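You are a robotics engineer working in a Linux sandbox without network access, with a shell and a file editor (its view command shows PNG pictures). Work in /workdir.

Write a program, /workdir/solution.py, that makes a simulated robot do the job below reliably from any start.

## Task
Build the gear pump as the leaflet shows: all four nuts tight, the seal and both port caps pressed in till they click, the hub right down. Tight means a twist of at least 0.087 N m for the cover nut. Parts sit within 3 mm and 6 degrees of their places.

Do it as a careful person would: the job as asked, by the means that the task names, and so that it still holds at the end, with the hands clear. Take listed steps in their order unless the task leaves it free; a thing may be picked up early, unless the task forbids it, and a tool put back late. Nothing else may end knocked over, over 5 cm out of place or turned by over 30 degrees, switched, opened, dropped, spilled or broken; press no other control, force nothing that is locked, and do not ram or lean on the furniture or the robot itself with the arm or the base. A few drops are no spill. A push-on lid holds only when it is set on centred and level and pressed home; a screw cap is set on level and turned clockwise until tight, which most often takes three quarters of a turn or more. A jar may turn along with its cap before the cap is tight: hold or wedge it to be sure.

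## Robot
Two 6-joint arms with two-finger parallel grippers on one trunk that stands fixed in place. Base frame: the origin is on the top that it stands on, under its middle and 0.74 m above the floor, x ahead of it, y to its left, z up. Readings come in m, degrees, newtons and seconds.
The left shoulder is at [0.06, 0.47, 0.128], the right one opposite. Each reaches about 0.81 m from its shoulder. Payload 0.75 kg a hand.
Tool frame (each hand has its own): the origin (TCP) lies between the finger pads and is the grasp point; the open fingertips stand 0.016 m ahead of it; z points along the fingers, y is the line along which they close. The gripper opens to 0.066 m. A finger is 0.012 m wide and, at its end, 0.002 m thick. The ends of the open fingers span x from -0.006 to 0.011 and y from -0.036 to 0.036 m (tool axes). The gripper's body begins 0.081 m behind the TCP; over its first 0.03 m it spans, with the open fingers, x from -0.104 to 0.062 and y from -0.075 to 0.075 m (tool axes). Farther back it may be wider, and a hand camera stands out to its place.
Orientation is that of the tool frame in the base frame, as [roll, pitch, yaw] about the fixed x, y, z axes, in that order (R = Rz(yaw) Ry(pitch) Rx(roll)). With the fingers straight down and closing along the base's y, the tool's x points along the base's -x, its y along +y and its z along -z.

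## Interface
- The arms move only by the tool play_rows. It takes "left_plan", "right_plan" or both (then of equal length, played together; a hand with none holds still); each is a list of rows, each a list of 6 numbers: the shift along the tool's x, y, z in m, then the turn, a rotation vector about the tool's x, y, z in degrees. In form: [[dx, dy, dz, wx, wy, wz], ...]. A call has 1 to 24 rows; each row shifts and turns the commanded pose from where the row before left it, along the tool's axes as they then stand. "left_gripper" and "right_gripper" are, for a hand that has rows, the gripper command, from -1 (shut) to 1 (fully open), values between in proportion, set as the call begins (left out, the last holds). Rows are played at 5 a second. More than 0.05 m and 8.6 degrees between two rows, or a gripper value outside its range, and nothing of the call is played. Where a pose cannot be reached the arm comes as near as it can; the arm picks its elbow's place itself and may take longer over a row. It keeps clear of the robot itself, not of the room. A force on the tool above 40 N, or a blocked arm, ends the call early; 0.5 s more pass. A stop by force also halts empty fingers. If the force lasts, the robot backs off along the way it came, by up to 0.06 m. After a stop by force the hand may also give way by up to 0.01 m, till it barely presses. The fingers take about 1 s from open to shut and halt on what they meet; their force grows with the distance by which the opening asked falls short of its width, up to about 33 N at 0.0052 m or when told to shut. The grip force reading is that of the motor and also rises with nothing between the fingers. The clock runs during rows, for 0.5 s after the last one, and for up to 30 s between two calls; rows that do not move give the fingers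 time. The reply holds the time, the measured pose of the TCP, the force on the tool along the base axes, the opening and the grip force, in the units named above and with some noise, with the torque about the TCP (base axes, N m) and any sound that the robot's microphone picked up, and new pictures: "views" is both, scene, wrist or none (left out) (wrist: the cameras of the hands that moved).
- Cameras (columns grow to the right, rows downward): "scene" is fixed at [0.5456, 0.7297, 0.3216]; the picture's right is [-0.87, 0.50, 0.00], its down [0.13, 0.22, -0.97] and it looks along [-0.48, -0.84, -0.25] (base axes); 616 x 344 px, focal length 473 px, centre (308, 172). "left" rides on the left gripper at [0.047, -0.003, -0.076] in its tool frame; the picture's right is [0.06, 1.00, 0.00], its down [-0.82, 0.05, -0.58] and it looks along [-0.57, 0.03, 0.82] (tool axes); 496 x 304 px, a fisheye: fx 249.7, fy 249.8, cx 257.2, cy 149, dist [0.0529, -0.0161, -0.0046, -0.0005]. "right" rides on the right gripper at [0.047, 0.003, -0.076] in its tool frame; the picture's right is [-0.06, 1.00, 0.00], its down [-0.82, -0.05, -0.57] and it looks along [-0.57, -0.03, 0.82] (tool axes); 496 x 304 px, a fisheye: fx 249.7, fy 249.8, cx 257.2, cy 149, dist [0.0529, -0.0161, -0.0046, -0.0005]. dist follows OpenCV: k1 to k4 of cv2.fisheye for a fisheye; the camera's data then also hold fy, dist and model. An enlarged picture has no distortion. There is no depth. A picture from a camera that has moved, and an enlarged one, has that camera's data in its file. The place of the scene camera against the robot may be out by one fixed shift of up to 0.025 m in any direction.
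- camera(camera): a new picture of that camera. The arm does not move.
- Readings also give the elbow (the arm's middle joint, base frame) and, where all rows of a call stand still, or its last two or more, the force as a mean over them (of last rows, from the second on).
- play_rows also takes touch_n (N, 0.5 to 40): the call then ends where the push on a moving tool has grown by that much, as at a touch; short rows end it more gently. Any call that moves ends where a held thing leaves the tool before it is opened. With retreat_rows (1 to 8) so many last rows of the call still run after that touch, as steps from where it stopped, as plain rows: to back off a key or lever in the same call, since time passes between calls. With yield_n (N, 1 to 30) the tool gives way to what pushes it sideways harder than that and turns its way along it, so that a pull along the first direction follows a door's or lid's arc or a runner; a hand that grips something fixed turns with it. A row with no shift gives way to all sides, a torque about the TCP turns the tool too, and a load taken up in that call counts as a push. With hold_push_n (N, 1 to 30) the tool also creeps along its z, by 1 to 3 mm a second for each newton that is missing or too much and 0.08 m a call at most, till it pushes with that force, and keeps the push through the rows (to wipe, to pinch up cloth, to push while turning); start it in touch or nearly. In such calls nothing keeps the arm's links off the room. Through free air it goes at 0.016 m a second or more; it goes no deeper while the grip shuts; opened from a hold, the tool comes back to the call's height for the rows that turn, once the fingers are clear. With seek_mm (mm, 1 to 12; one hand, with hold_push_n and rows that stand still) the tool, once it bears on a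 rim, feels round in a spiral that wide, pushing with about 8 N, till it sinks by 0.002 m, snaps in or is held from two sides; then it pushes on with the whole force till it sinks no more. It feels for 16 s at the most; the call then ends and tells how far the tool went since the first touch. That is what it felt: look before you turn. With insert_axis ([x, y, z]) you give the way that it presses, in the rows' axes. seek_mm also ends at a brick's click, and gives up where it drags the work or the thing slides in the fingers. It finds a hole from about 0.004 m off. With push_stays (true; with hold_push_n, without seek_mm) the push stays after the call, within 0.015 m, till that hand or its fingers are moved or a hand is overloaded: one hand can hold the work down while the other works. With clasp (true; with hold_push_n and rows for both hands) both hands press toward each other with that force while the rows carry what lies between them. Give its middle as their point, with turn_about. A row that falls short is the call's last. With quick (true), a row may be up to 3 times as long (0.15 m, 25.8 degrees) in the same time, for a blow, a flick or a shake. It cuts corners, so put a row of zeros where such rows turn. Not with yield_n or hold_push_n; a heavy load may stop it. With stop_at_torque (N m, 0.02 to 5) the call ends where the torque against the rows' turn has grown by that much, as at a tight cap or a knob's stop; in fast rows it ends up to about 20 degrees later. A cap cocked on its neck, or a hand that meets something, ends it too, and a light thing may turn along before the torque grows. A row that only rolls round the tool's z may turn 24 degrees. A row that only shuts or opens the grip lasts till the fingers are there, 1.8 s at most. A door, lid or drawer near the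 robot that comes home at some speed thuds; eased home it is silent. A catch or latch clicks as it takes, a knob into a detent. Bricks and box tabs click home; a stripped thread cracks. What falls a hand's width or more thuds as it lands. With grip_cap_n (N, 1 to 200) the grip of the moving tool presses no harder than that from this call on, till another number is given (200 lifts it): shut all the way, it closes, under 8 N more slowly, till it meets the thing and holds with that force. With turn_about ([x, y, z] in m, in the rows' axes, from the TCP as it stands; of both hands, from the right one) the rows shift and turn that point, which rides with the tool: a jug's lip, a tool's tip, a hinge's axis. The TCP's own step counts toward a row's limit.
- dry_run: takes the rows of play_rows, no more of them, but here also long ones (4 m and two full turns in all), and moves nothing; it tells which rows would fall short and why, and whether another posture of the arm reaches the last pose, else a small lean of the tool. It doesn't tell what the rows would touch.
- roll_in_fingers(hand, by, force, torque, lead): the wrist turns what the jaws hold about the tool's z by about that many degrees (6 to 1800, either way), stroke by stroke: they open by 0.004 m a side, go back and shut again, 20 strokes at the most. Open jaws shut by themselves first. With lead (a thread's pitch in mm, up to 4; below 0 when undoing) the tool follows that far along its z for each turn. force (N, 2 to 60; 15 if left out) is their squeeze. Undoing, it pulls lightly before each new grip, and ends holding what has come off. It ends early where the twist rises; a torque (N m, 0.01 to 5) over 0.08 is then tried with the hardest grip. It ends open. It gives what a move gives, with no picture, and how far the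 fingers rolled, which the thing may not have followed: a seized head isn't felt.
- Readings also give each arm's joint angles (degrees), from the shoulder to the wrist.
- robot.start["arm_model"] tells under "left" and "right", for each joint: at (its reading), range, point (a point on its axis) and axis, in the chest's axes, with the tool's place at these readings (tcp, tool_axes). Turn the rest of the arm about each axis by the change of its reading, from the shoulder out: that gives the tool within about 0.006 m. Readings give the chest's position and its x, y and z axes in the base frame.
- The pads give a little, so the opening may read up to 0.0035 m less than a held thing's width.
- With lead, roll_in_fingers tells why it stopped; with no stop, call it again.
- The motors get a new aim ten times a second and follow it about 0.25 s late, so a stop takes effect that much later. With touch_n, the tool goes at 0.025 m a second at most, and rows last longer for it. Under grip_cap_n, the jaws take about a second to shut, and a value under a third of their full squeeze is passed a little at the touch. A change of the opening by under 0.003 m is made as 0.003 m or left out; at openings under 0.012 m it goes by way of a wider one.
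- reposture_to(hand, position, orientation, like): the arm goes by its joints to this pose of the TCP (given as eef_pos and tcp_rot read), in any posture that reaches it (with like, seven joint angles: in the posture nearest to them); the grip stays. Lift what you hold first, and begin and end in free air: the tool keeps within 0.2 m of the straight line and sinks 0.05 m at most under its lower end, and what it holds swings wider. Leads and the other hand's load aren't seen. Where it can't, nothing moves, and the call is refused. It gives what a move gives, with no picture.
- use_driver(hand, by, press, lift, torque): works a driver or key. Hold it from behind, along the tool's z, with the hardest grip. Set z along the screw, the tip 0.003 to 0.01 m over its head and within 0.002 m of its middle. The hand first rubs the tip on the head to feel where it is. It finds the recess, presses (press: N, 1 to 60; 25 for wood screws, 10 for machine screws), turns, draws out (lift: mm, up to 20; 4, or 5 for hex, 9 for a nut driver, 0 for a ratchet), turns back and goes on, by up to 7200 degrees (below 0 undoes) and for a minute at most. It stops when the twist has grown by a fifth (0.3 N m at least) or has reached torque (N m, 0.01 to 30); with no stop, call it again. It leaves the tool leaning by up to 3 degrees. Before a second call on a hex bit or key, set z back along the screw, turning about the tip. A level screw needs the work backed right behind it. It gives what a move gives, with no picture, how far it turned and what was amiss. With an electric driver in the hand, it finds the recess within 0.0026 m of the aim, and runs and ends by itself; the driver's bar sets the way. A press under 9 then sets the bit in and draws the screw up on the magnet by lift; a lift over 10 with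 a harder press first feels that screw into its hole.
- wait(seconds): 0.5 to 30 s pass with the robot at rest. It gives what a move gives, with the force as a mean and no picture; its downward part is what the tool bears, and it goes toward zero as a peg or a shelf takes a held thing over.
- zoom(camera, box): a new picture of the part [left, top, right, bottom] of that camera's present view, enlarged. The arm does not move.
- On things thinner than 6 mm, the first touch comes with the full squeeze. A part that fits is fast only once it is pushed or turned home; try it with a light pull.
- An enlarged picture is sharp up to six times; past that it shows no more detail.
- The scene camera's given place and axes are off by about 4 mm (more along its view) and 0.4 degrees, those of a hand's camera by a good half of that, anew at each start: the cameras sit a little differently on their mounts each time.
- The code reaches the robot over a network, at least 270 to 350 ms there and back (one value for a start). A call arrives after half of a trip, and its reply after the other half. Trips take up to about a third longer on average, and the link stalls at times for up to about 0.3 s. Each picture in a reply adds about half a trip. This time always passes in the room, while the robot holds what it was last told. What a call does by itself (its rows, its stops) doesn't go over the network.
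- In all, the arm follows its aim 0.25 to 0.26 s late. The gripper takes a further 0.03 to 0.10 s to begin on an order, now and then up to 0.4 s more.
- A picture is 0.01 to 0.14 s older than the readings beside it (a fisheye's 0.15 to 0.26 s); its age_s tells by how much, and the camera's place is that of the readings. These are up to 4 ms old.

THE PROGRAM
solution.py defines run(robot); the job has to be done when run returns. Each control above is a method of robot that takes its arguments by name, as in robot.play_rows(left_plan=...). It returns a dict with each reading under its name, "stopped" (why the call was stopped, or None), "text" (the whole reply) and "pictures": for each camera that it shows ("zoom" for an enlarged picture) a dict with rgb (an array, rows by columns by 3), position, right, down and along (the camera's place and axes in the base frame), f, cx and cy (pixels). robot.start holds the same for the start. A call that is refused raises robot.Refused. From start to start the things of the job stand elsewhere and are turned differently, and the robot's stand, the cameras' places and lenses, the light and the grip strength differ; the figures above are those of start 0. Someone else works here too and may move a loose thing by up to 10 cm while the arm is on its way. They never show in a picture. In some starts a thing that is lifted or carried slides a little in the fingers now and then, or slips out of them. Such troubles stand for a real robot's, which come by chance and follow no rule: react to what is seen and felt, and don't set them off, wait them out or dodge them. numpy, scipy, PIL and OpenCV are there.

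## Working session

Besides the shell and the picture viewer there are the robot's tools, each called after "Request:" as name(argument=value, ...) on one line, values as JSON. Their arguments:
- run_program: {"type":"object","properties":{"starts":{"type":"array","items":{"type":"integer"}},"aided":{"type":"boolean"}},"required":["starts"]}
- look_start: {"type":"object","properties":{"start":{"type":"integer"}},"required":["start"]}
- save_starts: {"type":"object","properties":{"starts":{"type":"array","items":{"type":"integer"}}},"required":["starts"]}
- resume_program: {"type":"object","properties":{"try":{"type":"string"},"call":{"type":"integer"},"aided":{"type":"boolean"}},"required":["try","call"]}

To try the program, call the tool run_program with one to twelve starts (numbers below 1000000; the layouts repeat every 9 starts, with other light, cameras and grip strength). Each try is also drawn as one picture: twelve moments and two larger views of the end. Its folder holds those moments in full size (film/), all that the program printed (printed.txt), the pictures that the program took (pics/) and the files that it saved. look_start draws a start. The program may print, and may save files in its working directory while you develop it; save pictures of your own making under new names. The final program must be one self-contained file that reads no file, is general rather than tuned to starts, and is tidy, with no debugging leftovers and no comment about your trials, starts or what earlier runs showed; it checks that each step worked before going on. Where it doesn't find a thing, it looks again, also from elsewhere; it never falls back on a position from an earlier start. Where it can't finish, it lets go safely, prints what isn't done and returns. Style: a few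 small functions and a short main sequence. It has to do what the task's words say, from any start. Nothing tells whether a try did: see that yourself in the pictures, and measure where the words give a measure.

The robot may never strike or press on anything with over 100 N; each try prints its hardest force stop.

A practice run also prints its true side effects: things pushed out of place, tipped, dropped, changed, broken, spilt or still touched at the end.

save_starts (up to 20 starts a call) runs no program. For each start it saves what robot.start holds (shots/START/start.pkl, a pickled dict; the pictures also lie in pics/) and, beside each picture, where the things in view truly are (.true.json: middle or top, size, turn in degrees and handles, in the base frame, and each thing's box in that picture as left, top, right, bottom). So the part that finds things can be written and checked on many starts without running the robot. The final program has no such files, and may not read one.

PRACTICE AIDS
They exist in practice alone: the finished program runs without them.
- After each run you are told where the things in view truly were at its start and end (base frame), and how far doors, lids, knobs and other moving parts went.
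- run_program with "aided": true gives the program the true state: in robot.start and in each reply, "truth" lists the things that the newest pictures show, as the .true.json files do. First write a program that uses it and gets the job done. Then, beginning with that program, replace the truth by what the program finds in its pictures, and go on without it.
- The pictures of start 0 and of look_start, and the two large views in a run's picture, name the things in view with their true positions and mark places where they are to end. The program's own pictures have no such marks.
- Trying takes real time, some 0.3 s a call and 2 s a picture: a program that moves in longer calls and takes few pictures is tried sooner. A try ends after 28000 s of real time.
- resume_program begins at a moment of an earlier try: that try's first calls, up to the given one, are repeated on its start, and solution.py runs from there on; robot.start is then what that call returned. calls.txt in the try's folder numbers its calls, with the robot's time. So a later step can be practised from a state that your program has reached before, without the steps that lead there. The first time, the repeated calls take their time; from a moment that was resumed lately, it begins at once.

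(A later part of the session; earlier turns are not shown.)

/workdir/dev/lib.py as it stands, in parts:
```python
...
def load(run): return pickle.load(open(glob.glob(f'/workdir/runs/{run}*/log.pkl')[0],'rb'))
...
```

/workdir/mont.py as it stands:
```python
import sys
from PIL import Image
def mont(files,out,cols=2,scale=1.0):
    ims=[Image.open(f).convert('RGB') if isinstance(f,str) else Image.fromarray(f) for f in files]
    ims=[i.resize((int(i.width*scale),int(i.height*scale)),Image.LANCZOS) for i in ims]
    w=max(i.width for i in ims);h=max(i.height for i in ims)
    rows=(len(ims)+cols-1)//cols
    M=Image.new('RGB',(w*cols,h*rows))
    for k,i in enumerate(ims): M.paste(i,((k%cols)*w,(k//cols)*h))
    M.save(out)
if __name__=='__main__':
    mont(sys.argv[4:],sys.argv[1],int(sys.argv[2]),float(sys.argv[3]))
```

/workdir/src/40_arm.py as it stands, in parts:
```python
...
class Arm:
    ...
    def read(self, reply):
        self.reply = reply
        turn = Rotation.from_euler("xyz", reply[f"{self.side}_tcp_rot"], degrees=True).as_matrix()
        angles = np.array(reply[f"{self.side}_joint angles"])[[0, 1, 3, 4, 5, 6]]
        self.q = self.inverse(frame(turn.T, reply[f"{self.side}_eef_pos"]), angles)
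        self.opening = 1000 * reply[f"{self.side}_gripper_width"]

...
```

```bash
cd /workdir && cat dev/harness.py dev/u1.py dev/lib.py dev/plot.py; ls runs runs/011_start1 | head -60
```

```text
# ---------------------------------------------------------------- dev harness
import pickle as _pk, time as _tm, traceback as _tb, base64 as _b64, zlib as _zl
np.set_printoptions(precision=2,suppress=True,linewidth=200)
LOG=[];EV=[];TXT=[]
def say(*a): TXT.append(' '.join(str(np.round(x,2)) if isinstance(x,(float,np.ndarray,np.floating)) else str(x) for x in a))
def sname(s): return next((k for k,v in globals().items() if v is s and k.isupper()),'fingers' if s is not None else 'None')
class Spy:
    def __init__(s,r): s._r=r;s.start=r.start;s.Refused=r.Refused;s.n=0;s.clock=r.start.get('clock',0)
    def __getattr__(s,k):
        def f(**kw):
            s.n+=1
            try: r=getattr(s._r,k)(**kw)
            except s.Refused as e: say('REFUSED',k,e);LOG.append(dict(call=k,kw=kw,n=s.n,refused=str(e)));raise
            LOG.append(dict(call=k,kw=kw,n=s.n,r=r));s.clock=r.get('clock',s.clock)
            if k not in('zoom','camera','dry_run'):
                ex=[l for l in r['text'].split('\n') if not l.startswith(('clock','left_','right_','chest','left joints','right joints'))]
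                if ex: say('   #',s.n,k,' | '.join(ex)[:400])
            return r
        return f
def _wrap(cls,name,after):
    f=getattr(cls,name)
    def g(self,*a,**k):
        r=f(self,*a,**k);after(self,r,*a,**k);return r
    setattr(cls,name,g)
def _moved(arm,r,*tools,**k):
    T=tools[-1];e=apply(arm.tool,(0,0,16))-apply(T,(0,0,16));R=arm.reply;h=arm.side
    say(f'  {arm.robot.n} t{arm.robot.clock} {h[0]} mv',np.round(apply(T,(0,0,16)),1),'err',np.round(e,1),np.round(unpose(arm.tool@inv(T))[3:],1),'F',R[h+'_force'],'w',round(arm.opening,1),{a:b for a,b in k.items() if a in('push',)} or '')
    EV.append(dict(ev='move',n=arm.robot.n,side=h,goal=arm.joints_for(T),q=arm.q,aim=arm.aim,lag=arm.lag.copy(),k=k,T=T,tool=arm.tool))
def _looked(arm,v,*a,**k): v.n=arm.robot.n;say(f'  {v.n} look f{v.focal:.0f}')
def _fitted(v,r,shape,place,spread,slack=1.0):
    if sname(shape)=='fingers': return
    EV.append(dict(ev='fit',n=v.n,shape=sname(shape),guess=place,place=r[0],spread=spread,slack=slack,camera=v.camera,tool=v.tool,opening=getattr(v,'opening',66),screens=[(sname(s),p) for s,p in v.screens]))
    say(f'    fit@{v.n}',sname(shape),np.round(unpose(r[0]),1),'d',np.round(unpose(inv(place)@r[0]),1),'sup',v.support(shape,r[0]))
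def _noted(arm,r,*a): say('    cal',arm.offset,unpose(inv(arm.given_mount)@arm.mount),float(arm.lift),'last',np.round(arm.misfit[-6:],1),'rms',float(arm.misfit.std()))
_wrap(Arm,'move',_moved);_wrap(Arm,'look',_looked);_wrap(View,'fit',_fitted);_wrap(Arm,'note',_noted)
_l0=Arm.look
def _l1(arm,*a,**k):
    v=_l0(arm,*a,**k);v.opening=arm.opening;return v
Arm.look=_l1
def dump():
    _pk.dump(dict(log=LOG,ev=EV,start=SPY.start),open('log.pkl','wb'));open('trace.txt','w').write('\n'.join(TXT)+'\n')
def run(robot):
    global SPY
    SPY=Spy(robot);t=_tm.time()
    try: main(SPY)
    except Exception: print(_tb.format_exc()[-900:]);say(_tb.format_exc())
    finally: print('calls',SPY.n,'clock',SPY.clock,'real',round(_tm.time()-t));dump()
def main(robot):
    rng=np.random.default_rng(1)
    for side in('right','left'):
        arm=Arm(robot,side);arm.resync()
        views=overview(arm,SURVEYS[0])
        print(side,find_fingers(arm,views),find_fixture(arm,views))
        for tr in SLOTS:
            c=sweep([arm.update(v) for v in views],tr,0,(130,arm.sign*190),230,2);say(sname(tr),[(round(s,2),unpose(p)[[0,1,5]].round()) for s,p in c])
            if c[0][0]>0.35 and c[0][1][1,3]*arm.sign>-40: find_tray(arm,tr,[c[0][1]])
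        say({sname(k):unpose(v) for k,v in arm.places.items()})
        for i in range(5):
            p=[(122,20),(60,230*arm.sign),(250,100*arm.sign),(140,50),(170,280*arm.sign)][i]
            say('SERVO',i)
            arm.move(downward(*p,140,90*arm.sign));arm.move(downward(p[0]+1,p[1]-1,125,90*arm.sign),pace=8);arm.settle(downward(p[0]+1,p[1]-1,125,90*arm.sign))
            arm.move(downward(p[0]+1,p[1]-1,118,90*arm.sign),pace=3);arm.move(downward(p[0]+1,p[1]-1,105,90*arm.sign),pace=4)
            arm.settle(downward(p[0]+2,p[1]-2,105,90*arm.sign));arm.move(downward(*p,140,90*arm.sign))
        arm.travel(downward(300,430*arm.sign,200,90*arm.sign))
"""loads the source pieces for offline work"""
import glob,pickle,sys,os,time
sys.path.insert(0,'/workdir')
from mont import mont
for _f in sorted(glob.glob('/workdir/src/[0-9]*.py')): exec(compile(open(_f).read(),_f,'exec'))
np.set_printoptions(precision=2,suppress=True,linewidth=200)
def load(run): return pickle.load(open(glob.glob(f'/workdir/runs/{run}*/log.pkl')[0],'rb'))
def camT(p): return frame([p['right'],p['down'],p['along']],p['position'])
def draw(v,shape,T,sc=1,col=(255,0,255),im=None):
    if im is None: im=cv2.resize(v.rgb,None,fx=sc,fy=sc,interpolation=cv2.INTER_CUBIC)
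    for u in (v.project(T,v.visible(shape,T)[:,:3])+.5)*sc-.5:
        x,y=int(round(u[0])),int(round(u[1]));im[y:y+1+(sc>1),x:x+1+(sc>1)]=col
    return im
def crop(v,im,T,r,sc,size=480,z=0):
    c=(v.project(T,np.array([0,0,z]))+.5)*sc;h=r*v.scale(T)*sc
    M=np.array([[size/2/h,0,size/2-c[0]*size/2/h],[0,size/2/h,size/2-c[1]*size/2/h]]);return cv2.warpAffine(im,M,(size,size),flags=cv2.INTER_CUBIC)
def overlay(v,items,T,r,size=480,z=0,text=''):
    """crop round T with the edge samples drawn afterwards"""
    im=crop(v,v.rgb,T,r,1,size,z);c=v.project(T,np.array([0,0,z]));k=size/2/(r*v.scale(T))
    for (shape,P),col in zip(items,[(255,0,255),(255,255,0),(0,255,255),(255,80,0)]*9):
        for u in (v.project(P,v.visible(shape,P)[:,:3])-c-.5)*k+size/2: cv2.circle(im,(int(round(u[0])),int(round(u[1]))),1,col,-1)
    cv2.putText(im,text,(4,16),0,.5,(255,255,0),1);return im
def bundle(views,Ts,model,par,free,spread,widths=(4,3,2,1.5,1.2,1,1,1,1),prior=1.0):
    par=dict(par);p0=dict(par);Ts=list(Ts);T0=list(Ts);n=len(Ts)
    for w in widths:
        S=model(par);obs=[]
        for v,T in zip(views,Ts):
            eye=apply(inv(T),v.camera[:3,3]);H=S.hulls;S.hulls=[];allr=S.samples(eye);S.hulls=H;vis=v.visible(S,T)
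            idx=np.array([np.abs(allr-r).sum(1).argmin() for r in vis]);px,nn=v.normals(T,vis);o,wt=v.offsets(px,nn,w);obs.append((idx,px+o[:,None]*nn,nn,np.sqrt(wt)/w,eye,len(allr),allr))
        dR=[]
        for k in free:
            d=[]
            for sg in(1e-3,-1e-3):
                S2=model(dict(par,**{k:par[k]+sg}));S2.hulls=[];d=[S2.samples(o[4]) for o in obs]
                if all(len(a)==o[5] for a,o in zip(d,obs)): d=[(a-o[6])[:,:3]/sg for a,o in zip(d,obs)];break
            dR.append(d)
        def f(x):
            r=[]
            for i,(v,T,o) in enumerate(zip(views,Ts,obs)):
                P=o[6][:,:3]+sum(x[6*n+j]*dR[j][i] for j in range(len(free)));TT=T@pose(*x[6*i:6*i+6])
                r+=[((v.project(TT,P[o[0]])-o[1])*o[2]).sum(1)*o[3],unpose(inv(T0[i])@TT)/spread]
            return np.r_[np.concatenate(r),[(par[k]+x[6*n+j]-p0[k])/prior for j,k in enumerate(free)]]
        s=least_squares(f,np.zeros(6*n+len(free)),max_nfev=4)
        for j,k in enumerate(free): par[k]+=s.x[6*n+j]
        Ts=[T@pose(*s.x[6*i:6*i+6]) for i,T in enumerate(Ts)]
    print({k:round(float(par[k]),2) for k in free},'support',[round(v.support(model(par),T),2) for v,T in zip(views,Ts)]);return Ts,par
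import numpy as np,cv2
def scat(sets,xr,yr,title='',size=(480,300),lines=False):
    im=np.full((size[1],size[0],3),255,np.uint8);X=lambda x:int((x-xr[0])/(xr[1]-xr[0])*size[0]);Y=lambda y:int((yr[1]-y)/(yr[1]-yr[0])*size[1])
    def ticks(r):
        s=10**np.floor(np.log10((r[1]-r[0])/2.5));s*=next(k for k in(.5,1,2,5) if (r[1]-r[0])/(s*k)<11);return np.arange(np.ceil(r[0]/s)*s,r[1],s)
    for t in ticks(xr): cv2.line(im,(X(t),0),(X(t),size[1]),(225,)*3);cv2.putText(im,f'{t:.3g}',(X(t)+1,size[1]-3),0,.33,(0,0,0))
    for t in ticks(yr): cv2.line(im,(0,Y(t)),(size[0],Y(t)),(225,)*3);cv2.putText(im,f'{round(t,4):.3g}',(1,Y(t)-1),0,.33,(0,0,0))
    for (x,y),c in zip(sets,[(220,0,0),(0,0,220),(0,150,0),(200,120,0),(150,0,150),(0,150,150)]*5):
        P=[(X(np.clip(a,*xr)),Y(np.clip(b,*yr))) for a,b in zip(x,y)]
        for p in P: cv2.circle(im,p,2,c,-1)
        if lines:
            for a,b in zip(P,P[1:]): cv2.line(im,a,b,c)
    cv2.putText(im,title,(40,14),0,.45,(0,0,0));return im
runs:
002_start1
003_start0
004_start0
005_start7
006_start0
007_start3
008_start11
008_start12
009_start0
010_start0
011_start1

runs/011_start1:
calls.txt
film
film.png
log.pkl
pics
printed.txt
solution.py
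trace.txt
```

```bash
cd /workdir && ls start0/pics; cat runs/011_start1/trace.txt | cut -c1-220 | grep -v ' mv ' | head -150
```

```text
000_left.json
000_left.png
000_right.json
000_right.png
000_scene.json
000_scene.png
  3 look f389
  5 look f389
  7 look f389
    cal [0. 0. 0. 0. 0. 0.] [ 0.  0.  0.  0. -0. -0.] 0.0 last [-10.9   7.3  -3.3  -1.1  -0.    0.7] rms 3.1
    cal [0. 0. 0. 0. 0. 0.] [ 0.  0. -0.  0. -0. -0.] 0.0 last [-10.9   7.3  -3.8  -1.3   0.    0.8] rms 3.82
    cal [0. 0. 0. 0. 0. 0.] [ 0.  0. -0. -0.  0.  0.] 0.0 last [-11.    7.3  -3.6  -1.1  -0.    0.7] rms 4.19
    fit@3 FIXTURE [ 162.  -302.1   12.7   -2.3   -0.4   -0.3] d [  1.3   3.2 -14.3  -2.3  -0.4  -0.3] sup 0.29
    fit@3 FIXTURE [ 152.5 -185.4   30.3    0.4    0.6   -6.3] d [ 0.4 -3.2  3.3  0.3  0.7 -0.3] sup 0.23
    fit@5 FIXTURE [104.3   4.2  27.3  -0.8   2.2   0.5] d [-0.5 -0.2  0.3 -0.8  2.2  0.5] sup 0.78
    fit@5 FIXTURE [ 159.2 -178.    15.1   -0.7   -0.2  178.1] d [ -1.2   0.  -11.9  -0.1   0.5  -0.9] sup 0.29
    fit@7 FIXTURE [107.7   4.3  27.6  -0.9   2.1   0.8] d [-0.7  0.3  0.6 -0.9  2.1  0.8] sup 0.79
    fit@7 FIXTURE [141.3 188.2  39.2   1.7   1.5  -0.7] d [-1.1 -9.1 12.2  1.6  1.6  2.3] sup 0.15
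    fit@7 FIXTURE [107.7   4.3  27.6  -0.9   2.1   0.8] d [ 0. -0.  0. -0.  0.  0.] sup 0.79
    cal [ 0.5  -0.27  0.48 -0.78  0.05  0.05] [ 1.03  1.    0.15 -0.49  0.08  0.14] -0.11 last [  3.   -0.4  -0.5   6.6 -12.2  -0.5] rms 2.38
  9 look f516
    fit@9 FIXTURE [114.2   4.3  27.4  -0.9   1.    0.8] d [-0.3 -0.3 -0.2 -0.9  1.  -0.2] sup 0.8
    cal [ 2.21 -0.82  0.41 -2.51 -1.02  3.52] [1.15 2.54 0.27 0.53 0.05 0.13] -4.9 last [ 3.7  1.7 -0.3 -0.8 -0.1 -1.1] rms 1.13
  11 look f519
    fit@11 FIXTURE [106.3  10.6  27.9  -0.5  -1.   -0.8] d [ 0.3 -0.2  0.1 -0.5 -1.   0. ] sup 0.84
    cal [ 1.62 -0.73  0.15 -1.89 -0.85  1.9 ] [ 1.51  2.12  0.14  0.33 -0.14  0.08] -5.38 last [ 3.6 -1.1 -0.8  1.8  3.6  0.3] rms 1.75
  13 look f513
    fit@13 FIXTURE [109.2  11.7  28.1  -0.2   0.    0.2] d [-0.3 -0.2  0.2 -0.2  0.  -0. ] sup 0.8
    cal [ 0.24  1.69 -2.98 -1.84 -0.23  1.36] [ 1.69  2.09  0.12  0.31 -0.24  0.09] -2.19 last [-0.3 -2.1  0.7  0.8 -0.  -0.2] rms 1.4
GEAR_TRAY [(np.float64(0.66), array([  52., -202.,    0.])), (np.float64(0.45), array([ 162., -204.,    0.]))]
  15 look f489
    fit@15 GEAR_TRAY [  49.7 -202.     3.3   -0.2   -0.1   -0.8] d [-0.7 -2.6  3.3 -0.2 -0.1 -0.8] sup 0.95
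    fit@15 GEAR_TRAY [  49.7 -202.     3.3   -0.2   -0.1   -0.8] d [-0. -0.  0.  0.  0. -0.] sup 0.95
    cal [-0.    0.96 -2.05 -1.87 -0.45  1.55] [ 1.67  2.1   0.12  0.32 -0.22  0.1 ] -3.72 last [-0.   0.  -0.1  0.5  0.2 -0. ] rms 1.35
NUT_TRAY [(np.float64(0.55), array([  62., -204.,    0.])), (np.float64(0.46), array([ 176., -206.,    0.]))]
  17 look f491
    fit@17 NUT_TRAY [  62.8 -199.2    1.2   -0.5   -0.1   -1.3] d [-0.1 -0.2  1.2 -0.5 -0.1 -1.3] sup 0.53
CAP_TRAY [(np.float64(0.66), array([254.,  16.,   0.])), (np.float64(0.46), array([ 172., -300.,  176.]))]
  20 look f688
    fit@20 CAP_TRAY [255.3  15.8  -0.3  -1.6  -2.5  -1.3] d [ 0.3 -0.3 -0.3 -1.6 -2.5 -1.3] sup 0.99
    fit@20 CAP_TRAY [255.3  15.8  -0.3  -1.6  -2.6  -1.3] d [ 0.  -0.   0.  -0.  -0.1 -0. ] sup 0.99
    cal [ 0.    0.76 -1.86 -1.86 -0.43  1.66] [ 1.68  2.06  0.11  0.3  -0.22  0.1 ] -3.67 last [ 0.  -0.   0.4  3.9  2.3  0.2] rms 1.43
{'FIXTURE': array([123.43,  16.76,  27.71,   0.  ,   0.  ,  -1.31]), 'GEAR_TRAY': array([  50.97, -207.13,    0.16,    0.  ,    0.  ,   -1.37]), 'CAP_TRAY': array([254.39,  15.56,  -0.8 ,   0.  ,   0.  ,  -1.41])}
SERVO 0
SERVO 1
SERVO 2
SERVO 3
SERVO 4
  103 look f390
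  105 look f387
  107 look f387
    cal [0. 0. 0. 0. 0. 0.] [ 0.  0. -0. -0.  0.  0.] 0.0 last [-7.8  5.  -2.  -0.7  0.2  0.2] rms 2.17
    cal [0. 0. 0. 0. 0. 0.] [ 0.  0. -0. -0.  0.  0.] 0.0 last [-7.7  5.  -2.1 -0.7  0.1  0.2] rms 2.65
    cal [0. 0. 0. 0. 0. 0.] [ 0.  0. -0. -0.  0.  0.] 0.0 last [-7.8  5.  -2.3 -0.4  0.1  0.1] rms 2.91
    fit@103 FIXTURE [165.1 219.   39.2   3.   -2.9   1. ] d [-1.6  6.6 12.2  3.  -2.9  1. ] sup 0.19
    fit@103 FIXTURE [175.1 257.7   8.1   1.   -0.2  -2.2] d [  3.4  -7.7 -18.9   1.   -0.2  -2.2] sup 0.17
    fit@105 FIXTURE [127.7  13.3  28.1   0.1  -3.    0. ] d [-0.1  0.5  1.1  0.1 -3.   0. ] sup 0.71
    fit@105 FIXTURE [162.  206.   27.2   0.9  -2.8  -0.2] d [-0.4 -0.4  0.2  1.  -2.8  2.8] sup 0.21
    fit@107 FIXTURE [126.   10.2  27.3  -0.1  -3.1   0.3] d [-0.4  0.4  0.3 -0.1 -3.1  0.3] sup 0.68
    fit@107 FIXTURE [ 181.8 -176.5   17.    -0.8    0.2   -3.4] d [  1.6  -9.  -10.   -0.8   0.2  -0.4] sup 0.21
    fit@105 FIXTURE [127.7  13.3  28.1   0.1  -3.    0. ] d [ 0.  0.  0.  0. -0.  0.] sup 0.71
    cal [-0.25  0.07  0.08  0.31  0.32 -0.03] [ 0.4   0.88  0.42 -0.37  0.14  0.05] 0.05 last [-1.4 -0.3  0.1  1.  18.4 -0.8] rms 2.98
  109 look f516
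    fit@109 FIXTURE [118.9  11.6  27.3  -0.1  -2.1  -0.3] d [-0.3 -0.  -0.7 -0.1 -2.1 -0.5] sup 0.78
    cal [-2.16  0.13  0.    1.8   0.33 -1.36] [ 1.3   0.94  0.26 -0.15 -0.31  0.07] 0.08 last [ 4.7  1.2  1.1 -0.5  5.9  0.7] rms 1.7
  111 look f516
    fit@111 FIXTURE [129.7  12.2  27.5  -0.3  -1.2   0.3] d [-0.1 -0.4 -0.4 -0.3 -1.2 -0. ] sup 0.81
    cal [-2.55  0.1  -0.01  2.54  0.4  -1.37] [ 1.1   1.33  0.25  0.17 -0.09  0.11] 0.1 last [-9.3  1.3  0.1  0.3  3.4 -0.6] rms 1.81
  113 look f522
    fit@113 FIXTURE [127.9  12.6  27.9  -0.   -0.3   0.9] d [-0.2  0.1  0.1 -0.  -0.3  0.1] sup 0.78
    cal [-2.   -0.17  1.06  2.95 -0.58 -0.95] [0.73 1.89 0.23 0.47 0.   0.08] 2.27 last [ 0.   1.4  0.3 -0.3  0.   0.3] rms 1.05
GEAR_TRAY [(np.float64(0.56), array([156., 240.,   0.])), (np.float64(0.37), array([174.,  12.,  92.]))]
  115 look f489
    fit@115 GEAR_TRAY [159.  247.    1.5   1.9   0.9   0.5] d [0.5 0.3 1.5 1.9 0.9 0.5] sup 0.59
NUT_TRAY [(np.float64(0.77), array([148., 238.,   0.])), (np.float64(0.42), array([130., -10.,   8.]))]
  117 look f491
    fit@117 NUT_TRAY [146.7 238.1  -3.5  -0.1  -0.    0.9] d [-0.5 -2.5 -3.5 -0.1 -0.   0.9] sup 0.97
    fit@117 NUT_TRAY [146.7 238.   -3.5  -0.1  -0.    0.9] d [-0. -0. -0.  0.  0.  0.] sup 0.97
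    cal [ 0.    0.18 -0.01  2.93  0.15 -0.99] [0.74 1.91 0.24 0.49 0.   0.09] 0.53 last [ 0.  -0.   0.8  0.1  0.  -0.1] rms 1.03
CAP_TRAY [(np.float64(0.71), array([236.,   6.,   0.])), (np.float64(0.49), array([204., 258., 176.]))]
  119 look f693
    fit@119 CAP_TRAY [235.4   7.1  -0.2   1.5   2.2  -1.3] d [-0.7  0.2 -0.2  1.5  2.2 -1.3] sup 0.98
    fit@119 CAP_TRAY [235.4   7.1  -0.1   1.5   2.3  -1.3] d [-0.   0.   0.   0.   0.1 -0. ] sup 0.98
    cal [ 0.    0.05  0.27  2.94 -0.01 -0.97] [0.72 1.89 0.23 0.47 0.01 0.08] 1.79 last [-0.   0.   0.3 -3.1 -2.1 -0. ] rms 1.1
{'FIXTURE': array([105.29,  10.02,  28.73,   0.  ,   0.  ,  -1.12]), 'NUT_TRAY': array([139.15, 233.51,  -0.64,   0.  ,   0.  ,  -1.14]), 'CAP_TRAY': array([235.7 ,   7.16,  -0.61,   0.  ,   0.  ,  -1.24])}
SERVO 0
SERVO 1
SERVO 2
SERVO 3
SERVO 4
```

View /workdir/start0/pics/000_scene.png

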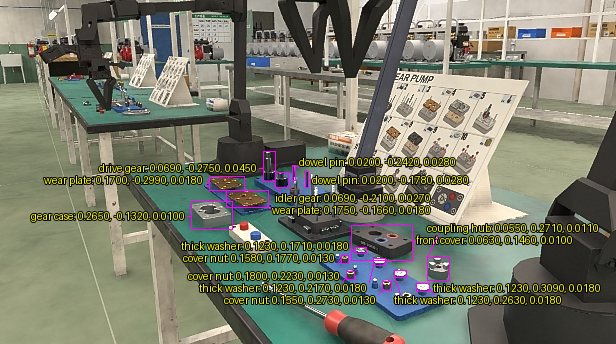

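```bash
cd /workdir && cat runs/011_start1/printed.txt; ls shots/1 shots/1/pics; python3 -c "
import json
d=json.load(open('shots/1/pics/000_scene.true.json'))
print(json.dumps(d)[:5000])"
```

```text
right True True
left True True
calls 201 clock 417.4 real 226
shots/1:
pics
start.pkl

shots/1/pics:
000_left.json
000_left.png
000_left.true.json
000_right.json
000_right.png
000_right.true.json
000_scene.json
000_scene.png
000_scene.true.json
{"time_s": 0.0, "things": [{"name": "drive gear", "centre": [0.069, -0.275, 0.045], "size": [0.03, 0.03, 0.081], "yaw": 90.0, "tilt": 0, "foot_top_z": [0.004, 0.085], "box": [243, 169, 254, 195]}, {"name": "idler gear", "centre": [0.069, -0.21, 0.027], "size": [0.03, 0.03, 0.046], "yaw": 90.0, "tilt": 0, "foot_top_z": [0.004, 0.05], "box": [255, 187, 267, 201]}, {"name": "dowel pin", "centre": [0.02, -0.242, 0.028], "size": [0.008, 0.008, 0.048], "yaw": 90.0, "tilt": 0, "foot_top_z": [0.004, 0.052], "box": [269, 180, 272, 194]}, {"name": "wear plate", "centre": [0.174, -0.298, 0.018], "size": [0.094, 0.056, 0.004], "yaw": 89.0, "tilt": 0, "foot_top_z": [0.016, 0.02], "box": [192, 192, 226, 206]}, {"name": "dowel pin", "centre": [0.02, -0.178, 0.028], "size": [0.008, 0.008, 0.048], "yaw": 90.0, "tilt": 0, "foot_top_z": [0.004, 0.052], "box": [282, 186, 285, 200]}, {"name": "wear plate", "centre": [0.169, -0.169, 0.018], "size": [0.094, 0.056, 0.004], "yaw": 88.0, "tilt": 0, "foot_top_z": [0.016, 0.02], "box": [216, 204, 252, 220]}, {"name": "thick washer", "centre": [0.123, 0.171, 0.018], "size": [0.017, 0.017, 0.003], "yaw": 90.0, "tilt": 0, "foot_top_z": [0.016, 0.019], "box": [335, 254, 344, 260]}, {"name": "thick washer", "centre": [0.123, 0.217, 0.018], "size": [0.017, 0.017, 0.003], "yaw": 90.0, "tilt": 0, "foot_top_z": [0.016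, 0.019], "box": [351, 263, 360, 269]}, {"name": "thick washer", "centre": [0.123, 0.263, 0.018], "size": [0.017, 0.017, 0.003], "yaw": 90.0, "tilt": 0, "foot_top_z": [0.016, 0.019], "box": [368, 273, 378, 279]}, {"name": "thick washer", "centre": [0.123, 0.309, 0.018], "size": [0.017, 0.017, 0.003], "yaw": 90.0, "tilt": 0, "foot_top_z": [0.016, 0.019], "box": [387, 283, 398, 290]}, {"name": "gear case", "centre": [0.29, -0.146, 0.01], "size": [0.094, 0.056, 0.02], "yaw": 102.0, "tilt": 0, "foot_top_z": [0.0, 0.02], "box": [167, 217, 211, 242]}, {"name": "front cover", "centre": [-0.026, 0.144, 0.01], "size": [0.094, 0.056, 0.02], "yaw": 88.0, "tilt": 0, "foot_top_z": [0.0, 0.02], "box": [362, 224, 410, 252]}, {"name": "coupling hub", "centre": [0.079, 0.271, 0.011], "size": [0.03, 0.03, 0.022], "yaw": 116.0, "tilt": 0, "foot_top_z": [0.0, 0.022], "box": [385, 265, 403, 283]}, {"name": "cover nut", "centre": [0.139, 0.173, 0.013], "size": [0.01, 0.012, 0.009], "yaw": 98.0, "tilt": 180, "foot_top_z": [0.008, 0.017], "box": [330, 259, 336, 265]}, {"name": "cover nut", "centre": [0.167, 0.217, 0.021], "size": [0.01, 0.012, 0.009], "yaw": 90.0, "tilt": 0, "foot_top_z": [0.016, 0.025], "box": [333, 267, 340, 275]}, {"name": "cover nut", "centre": [0.158, 0.243, 0.013], "size": [0.01, 0.012, 0.009], "yaw": 88.0, "tilt": 0, "foot_top_z": [0.008, 0.017], "box": [346, 276, 353, 283]}]}
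```

```bash
cd /workdir && cat > dev/s1.py <<'E'
exec(open('/workdir/dev/lib.py').read())
L=load('011');ev=[e for e in L['ev'] if e['ev']=='move']
pq=None;pa=None
for e in ev[:62]:
    if pq is not None: print(e['n'],'daim',e['aim']-pa,'dq',e['q']-pq,'lag',e['aim']-e['q'])
    pq,pa=e['q'],e['aim']
E
python3 dev/s1.py; cat dev/t7.py dev/k3.py
```

```text
4 daim [ 14.57  30.93 -23.95  -0.02  -6.58  15.56] dq [ 14.36  30.68 -23.36  -0.28  -6.66  15.05] lag [ 0.36 -0.09 -1.16  0.14  0.18  0.35]
6 daim [  4.83  26.42 -34.67   0.32   8.39   4.53] dq [  4.79  26.75 -34.98   0.3    8.4    4.51] lag [ 0.4  -0.42 -0.84  0.16  0.17  0.37]
8 daim [  4.07   6.48   9.67   0.7  -16.39  54.5 ] dq [  4.32   6.46   8.97   0.7  -15.94  54.59] lag [ 0.16 -0.41 -0.15  0.16 -0.28  0.28]
10 daim [  -2.74    1.81   -3.86    1.65    3.09 -104.14] dq [  -2.32    1.92   -3.13    1.77    2.73 -103.61] lag [-0.25 -0.52 -0.87  0.03  0.08 -0.26]
12 daim [ 1.76 -1.4   1.05 -1.11 -0.06 52.27] dq [ 1.25 -0.03  0.35 -1.11 -0.06 51.61] lag [ 0.25 -1.9  -0.18  0.03  0.07  0.41]
14 daim [  8.62 -46.39  53.07   0.5   -6.88   8.13] dq [  8.59 -47.49  53.16   0.26  -7.01   8.26] lag [ 0.28 -0.79 -0.27  0.27  0.2   0.28]
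16 daim [-2.76  2.67 -1.57  0.28  0.45 -3.15] dq [-2.44  2.02 -1.03  0.54  0.61 -2.73] lag [-0.04 -0.14 -0.81  0.02  0.05 -0.15]
19 daim [-20.9   50.92 -64.97  -0.42  13.61 -21.1 ] dq [-21.34  50.88 -64.07  -0.38  13.05 -21.75] lag [ 0.4  -0.1  -1.71 -0.02  0.61  0.5 ]
21 daim [15.08 -5.54  7.36 -0.07 -2.48 15.08] dq [15.09 -4.03  6.32  0.08 -1.99 14.93] lag [ 0.4  -1.62 -0.66 -0.17  0.11  0.65]
22 daim [-0.46 -0.92  3.46 -0.12 -3.15  0.02] dq [ 0.01 -0.8   3.29 -0.31 -3.05  0.12] lag [-0.07 -1.74 -0.49  0.03  0.01  0.55]
23 daim [-0.15 -0.12  0.18 -0.02 -0.1  -0.42] dq [-0.01 -0.02  0.02  0.    0.    0.09] lag [-0.2  -1.83 -0.33  0.01 -0.09  0.04]
24 daim [-0.13 -0.1   0.16  0.17 -0.1  -0.19] dq [-0.01 -0.02 -0.   -0.    0.02 -0.01] lag [-0.32 -1.91 -0.17  0.18 -0.22 -0.14]
25 daim [-0.12 -0.07  0.16  0.17 -0.13 -0.18] dq [-0.13 -0.43  0.68  0.24 -0.51 -0.16] lag [-0.31 -1.55 -0.7   0.11  0.17 -0.16]
26 daim [ 0.01  0.94 -1.03 -0.15  0.58 -0.02] dq [-0.06 -0.04 -0.28 -0.    0.32 -0.05] lag [-0.24 -0.57 -1.45 -0.04  0.43 -0.13]
27 daim [ 0.71  0.4  -0.25 -0.07  0.07  0.81] dq [ 0.29  0.08 -0.42 -0.26  0.1   0.21] lag [ 0.17 -0.25 -1.27  0.16  0.4   0.47]
28 daim [-0.71  0.32  0.75  0.15 -0.26 -0.81] dq [-0.31  0.48 -0.11  0.13  0.06 -0.31] lag [-0.23 -0.41 -0.41  0.18  0.08 -0.03]
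29 daim [ 0.48 -1.18  1.42  0.07 -1.35  0.63] dq [ 0.02 -0.01  1.41  0.18 -1.18  0.37] lag [ 0.23 -1.57 -0.4   0.07 -0.09  0.23]
30 daim [ 0.06  1.46  1.98 -0.02 -2.46 -0.49] dq [ 0.    0.08  2.24  0.   -2.93  0.  ] lag [ 0.29 -0.2  -0.67  0.04  0.39 -0.27]
31 daim [-0.59  0.02  0.05 -0.12  0.36 -0.37] dq [ 0.01  0.1   0.23 -0.11  0.37 -0.16] lag [-0.31 -0.28 -0.85  0.03  0.39 -0.48]
32 daim [-0.09 -1.37 -0.61 -0.01 -0.01 -0.21] dq [-0.14  0.07 -0.55  0.02  0.29 -0.24] lag [-0.25 -1.72 -0.91  0.    0.09 -0.46]
33 daim [ 0.6  -0.15  0.43 -0.    0.    0.71] dq [ 0.06 -0.21  0.19  0.03 -0.18  0.04] lag [ 0.29 -1.66 -0.67 -0.03  0.27  0.21]
34 daim [ 0.    1.45  0.18 -0.06 -0.12 -0.02] dq [ 0.1   0.45 -0.03 -0.21  0.26  0.13] lag [ 0.2  -0.67 -0.46  0.11 -0.11  0.06]
35 daim [-0.55 -1.39  0.21  0.1  -0.38 -0.66] dq [-0.14 -0.23  0.14  0.11 -0.59 -0.17] lag [-0.21 -1.82 -0.39  0.1   0.1  -0.43]
36 daim [ 0.55 -0.15  0.07  0.04  0.5   0.66] dq [ 0.01 -0.31  0.3  -0.05  0.3   0.02] lag [ 0.33 -1.67 -0.62  0.19  0.3   0.21]
37 daim [ 0.3  -0.05 -6.9   0.09  6.49  0.26] dq [ 0.3  -0.12 -6.51  0.05  6.85  0.02] lag [ 0.33 -1.59 -1.    0.23 -0.07  0.45]
38 daim [  7.19 -49.01  61.82   0.04 -13.1    7.44] dq [  7.09 -49.51  60.81   0.14 -13.16   7.44] lag [ 0.43 -1.09  0.02  0.13 -0.    0.45]
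39 daim [-0.68  2.11  3.2  -0.17 -2.82 -0.89] dq [-0.26  0.96  3.52  0.09 -2.98 -0.29] lag [ 0.01  0.06 -0.31 -0.13  0.16 -0.16]
40 daim [ 0.54  0.14 -0.29 -0.19  0.19  0.64] dq [ 0.09  0.15 -0.02 -0.11  0.06  0.12] lag [ 0.46  0.05 -0.58 -0.21  0.29  0.36]
41 daim [ 0.03 -0.01 -0.31 -0.08  0.1  -0.6 ] dq [ 0.37 -0.02  0.1  -0.32  0.21  0.16] lag [ 0.13  0.07 -0.99  0.03  0.17 -0.4 ]
42 daim [-0.45  0.02 -0.41  0.34 -0.13 -0.25] dq [-0.08  0.26 -0.39  0.1   0.04 -0.21] lag [-0.24 -0.18 -1.    0.27 -0.   -0.44]
43 daim [-0.25 -1.15 -0.02  0.14 -0.16 -0.04] dq [-0.2  -0.51 -0.21  0.33 -0.06 -0.29] lag [-0.29 -0.81 -0.81  0.08 -0.1  -0.18]
44 daim [-0.05  1.14  0.69 -0.24 -0.1   0.8 ] dq [-0.18  0.48 -0.01 -0.12 -0.07 -0.05] lag [-0.16 -0.16 -0.11 -0.05 -0.13  0.67]
45 daim [ 0.42 -0.86  0.2  -0.07 -0.03  0.3 ] dq [-0.   -0.27  0.34 -0.09 -0.08  0.42] lag [ 0.25 -0.75 -0.25 -0.03 -0.07  0.55]
46 daim [ 0.13  1.09  0.89  0.02 -1.41 -0.85] dq [ 0.15  0.66  0.78 -0.2  -1.26  0.08] lag [ 0.22 -0.32 -0.14  0.19 -0.23 -0.38]
47 daim [-0.42  0.75  1.97  0.11 -2.93 -0.2 ] dq [ 0.09  0.62  1.94 -0.08 -2.86 -0.36] lag [-0.28 -0.19 -0.12  0.38 -0.3  -0.21]
48 daim [-0.36 -0.63  0.2   0.3  -0.04 -0.08] dq [-0.4   0.01  0.25  0.43 -0.34 -0.17] lag [-0.23 -0.82 -0.17  0.24 -0.   -0.12]
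49 daim [ 0.5  -0.08 -0.89 -0.41  0.47  0.76] dq [-0.01 -0.14 -0.11 -0.12  0.54  0.05] lag [ 0.28 -0.76 -0.95 -0.04 -0.08  0.58]
50 daim [ 0.05  0.64  0.84 -0.01 -0.17  0.04] dq [ 0.04  0.03  0.15 -0.2  -0.3   0.3 ] lag [ 0.29 -0.16 -0.26  0.15  0.05  0.32]
51 daim [ 0.01  0.03 -0.78  0.28 -0.07 -0.71] dq [ 0.07  0.22 -0.24  0.31  0.13 -0.33] lag [ 0.23 -0.35 -0.81  0.12 -0.16 -0.06]
52 daim [-0.53 -0.6   0.69 -0.28  0.13  0.44] dq [-0.09 -0.21  0.11 -0.1  -0.1  -0.06] lag [-0.2  -0.74 -0.22 -0.06  0.06  0.45]
53 daim [ 1.01 -1.73 -6.08 -0.02  7.08  0.61] dq [ 0.61 -1.69 -5.23 -0.05  6.99  1.14] lag [ 0.19 -0.78 -1.07 -0.03  0.15 -0.09]
54 daim [-27.75  33.21 -37.06   0.01   4.25 -28.19] dq [-27.38  32.87 -37.45  -0.15   4.56 -28.13] lag [-0.18 -0.44 -0.69  0.12 -0.16 -0.15]
55 daim [-0.06  0.41  3.23  0.16 -2.81  0.76] dq [-0.07  0.45  2.6   0.02 -2.84  0.45] lag [-0.17 -0.47 -0.05  0.26 -0.14  0.16]
56 daim [ 0.01 -0.39  0.05  0.13 -0.2  -0.5 ] dq [ 0.01 -0.02  0.3   0.14 -0.33  0.06] lag [-0.16 -0.85 -0.3   0.25 -0.01 -0.4 ]
57 daim [ 0.   -0.02 -0.63 -0.01 -0.02 -0.25] dq [-0.07 -0.   -0.19  0.18 -0.13 -0.61] lag [-0.1  -0.87 -0.74  0.05  0.1  -0.04]
58 daim [ 0.48 -0.02 -0.06 -0.31  0.26  0.57] dq [ 0.04  0.03 -0.02 -0.24  0.2   0.1 ] lag [ 0.35 -0.91 -0.78 -0.01  0.16  0.42]
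59 daim [ 0.03  0.02 -0.03  0.31  0.06  0.26] dq [-0.02 -0.03  0.02  0.15 -0.04  0.25] lag [ 0.4  -0.87 -0.83  0.15  0.25  0.44]
60 daim [ 0.05  0.68  1.42 -0.26 -1.41  0.02] dq [ 0.2   0.01  0.91 -0.07 -1.2   0.28] lag [ 0.25 -0.2  -0.31 -0.05  0.04  0.18]
61 daim [-0.57  0.9   1.66 -0.03 -2.25 -0.48] dq [-0.16  0.94  1.57  0.01 -2.28 -0.24] lag [-0.15 -0.24 -0.22 -0.09  0.06 -0.07]
62 daim [-0.17 -0.74  0.2  -0.04 -0.01 -0.21] dq [-0.06 -0.05  0.29 -0.1  -0.07  0.07] lag [-0.26 -0.94 -0.31 -0.03  0.12 -0.34]
63 daim [-0.11 -0.07 -0.61  0.23  0.19 -0.28] dq [-0.15 -0.   -0.03  0.07  0.31 -0.26] lag [-0.23 -1.   -0.89  0.13  0.   -0.36]
64 daim [ 0.52 -0.07 -0.06 -0.02 -0.19 -0.02] dq [-0.01  0.02 -0.27  0.04  0.17 -0.22] lag [ 0.3  -1.09 -0.68  0.07 -0.36 -0.16]
65 daim [ 0.05 -0.09  0.58 -0.16 -0.42  0.8 ] dq [ 0.01 -0.04  0.02 -0.25 -0.57  0.06] lag [ 0.35 -1.13 -0.12  0.16 -0.2   0.59]
66 daim [ 0.05 -0.05  0.19  0.16  0.36  0.15] dq [ 0.08 -0.01  0.16  0.23  0.07  0.22] lag [ 0.31 -1.17 -0.09  0.09  0.08  0.51]
67 daim [-0.57 -0.04  0.03  0.03  0.08 -0.95] dq [-0.06  0.01  0.13 -0.05 -0.05  0.05] lag [-0.2  -1.21 -0.2   0.17  0.22 -0.49]
68 daim [ 0.91 -1.35 -5.58  0.01  6.44  1.24] dq [ 0.37 -0.81 -5.06  0.07  6.71  0.47] lag [ 0.34 -1.76 -0.72  0.1  -0.06  0.29]
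69 daim [ 18.45  25.31 -39.62   0.01  14.43  18.2 ] dq [ 18.39  23.88 -39.08  -0.03  14.19  17.77] lag [ 0.4  -0.33 -1.26  0.14  0.18  0.72]
70 daim [-0.58 -1.04  3.74 -0.02 -3.45  0.31] dq [-0.04  0.02  2.56 -0.09 -3.14  0.85] lag [-0.13 -1.39 -0.09  0.22 -0.14  0.18]
71 daim [-0.02 -0.08  0.69 -0.08  0.42 -1.  ] dq [-0.07  0.03  0.37 -0.03  0.31 -0.16] lag [-0.08 -1.5   0.23  0.17 -0.02 -0.66]
72 daim [ 0.53 -0.12  0.32  0.1  -0.31 -0.38] dq [-0.   -0.1   0.6   0.05 -0.35 -0.91] lag [ 0.46 -1.52 -0.05  0.22  0.02 -0.12]
73 daim [ 0.06 -0.02 -1.49  0.05  0.11  0.84] dq [ 0.13  0.07 -0.93  0.24  0.19  0.14] lag [ 0.38 -1.61 -0.61  0.03 -0.06  0.57]
def run(robot):
    LOG.append(robot.start)
    def sz(n,b):
        r=robot.zoom(camera='scene',box=b);LOG.append(dict(A.r,pictures=r['pictures'],tag=n,hand='scene'))
    try:
        A=Arm(robot,'left')
        A.go(down([0.31,0.32,0.24],60),grip=-1,settle=8);sz('x',[220,60,400,180]);sz('xall',[120,0,500,200])
        A.go(down([0.31,0.32,0.24],150));sz('y',[220,60,400,180])
        A.go(down([0.31,0.32,0.14],150));sz('yall',[80,0,540,290])
        A.go(down([0.31,0.32,0.14],60),grip=1);sz('xall',[80,0,540,290])
        P=pose_of(A.r,'left')
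        r=robot.reposture_to(hand='left',position=[0.31,0.32,0.15],orientation=[180,0,-120]);print(r['text'])
        A.r=r;A.cmd=down([0.31,0.32,0.15],-120);A.cmd[:3,:3]=Rot.from_euler('xyz',[180,0,-120],degrees=True).as_matrix();A.show()
        A.play([[0]*6]*3);A.show()
        r=robot.reposture_to(hand='left',position=[0.31,0.32,0.155],orientation=[180,0,60],like=A.r['left_joint angles']);print(r['text'])
        A.r=r;A.cmd=down([0.31,0.32,0.155],60);A.show()
        r=robot.reposture_to(hand='left',position=[0.31,0.32,0.157],orientation=[180,0,60],like=A.r['left_joint angles'])
        A.r=r;A.cmd=down([0.31,0.32,0.157],60);A.show()
        r=robot.dry_run(left_plan=[[0,0,0.01,0,0,0]]);print(r)
    finally:
        dump()
from vt import *
import sys
L=load(sys.argv[1]);h='right';K=Kin(L[0],h);D=[];tags=[]
for e in L[1:]:
    qr=np.array(e[h+'_joint angles'])[J6];q=K.ik(tool(e,h),qr);C=e['cmd'].copy();C[:3,3]*=1e3;qc=K.ik(C,qr)
    D.append(np.r_[qc-q,tool(e,h)[:3,3]-C[:3,3],tool(e,h)[:3,3],e[h+'_force']]);tags.append(e['tag'])
D=np.array(D);tags=np.array(tags)
for t in 'ABCDE':
    m=tags==t;print(t,'mean',D[m,:9].mean(0),'sd',D[m,:9].std(0))
print(D[(tags=='touch')|(tags=='press')][:,9:])
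```

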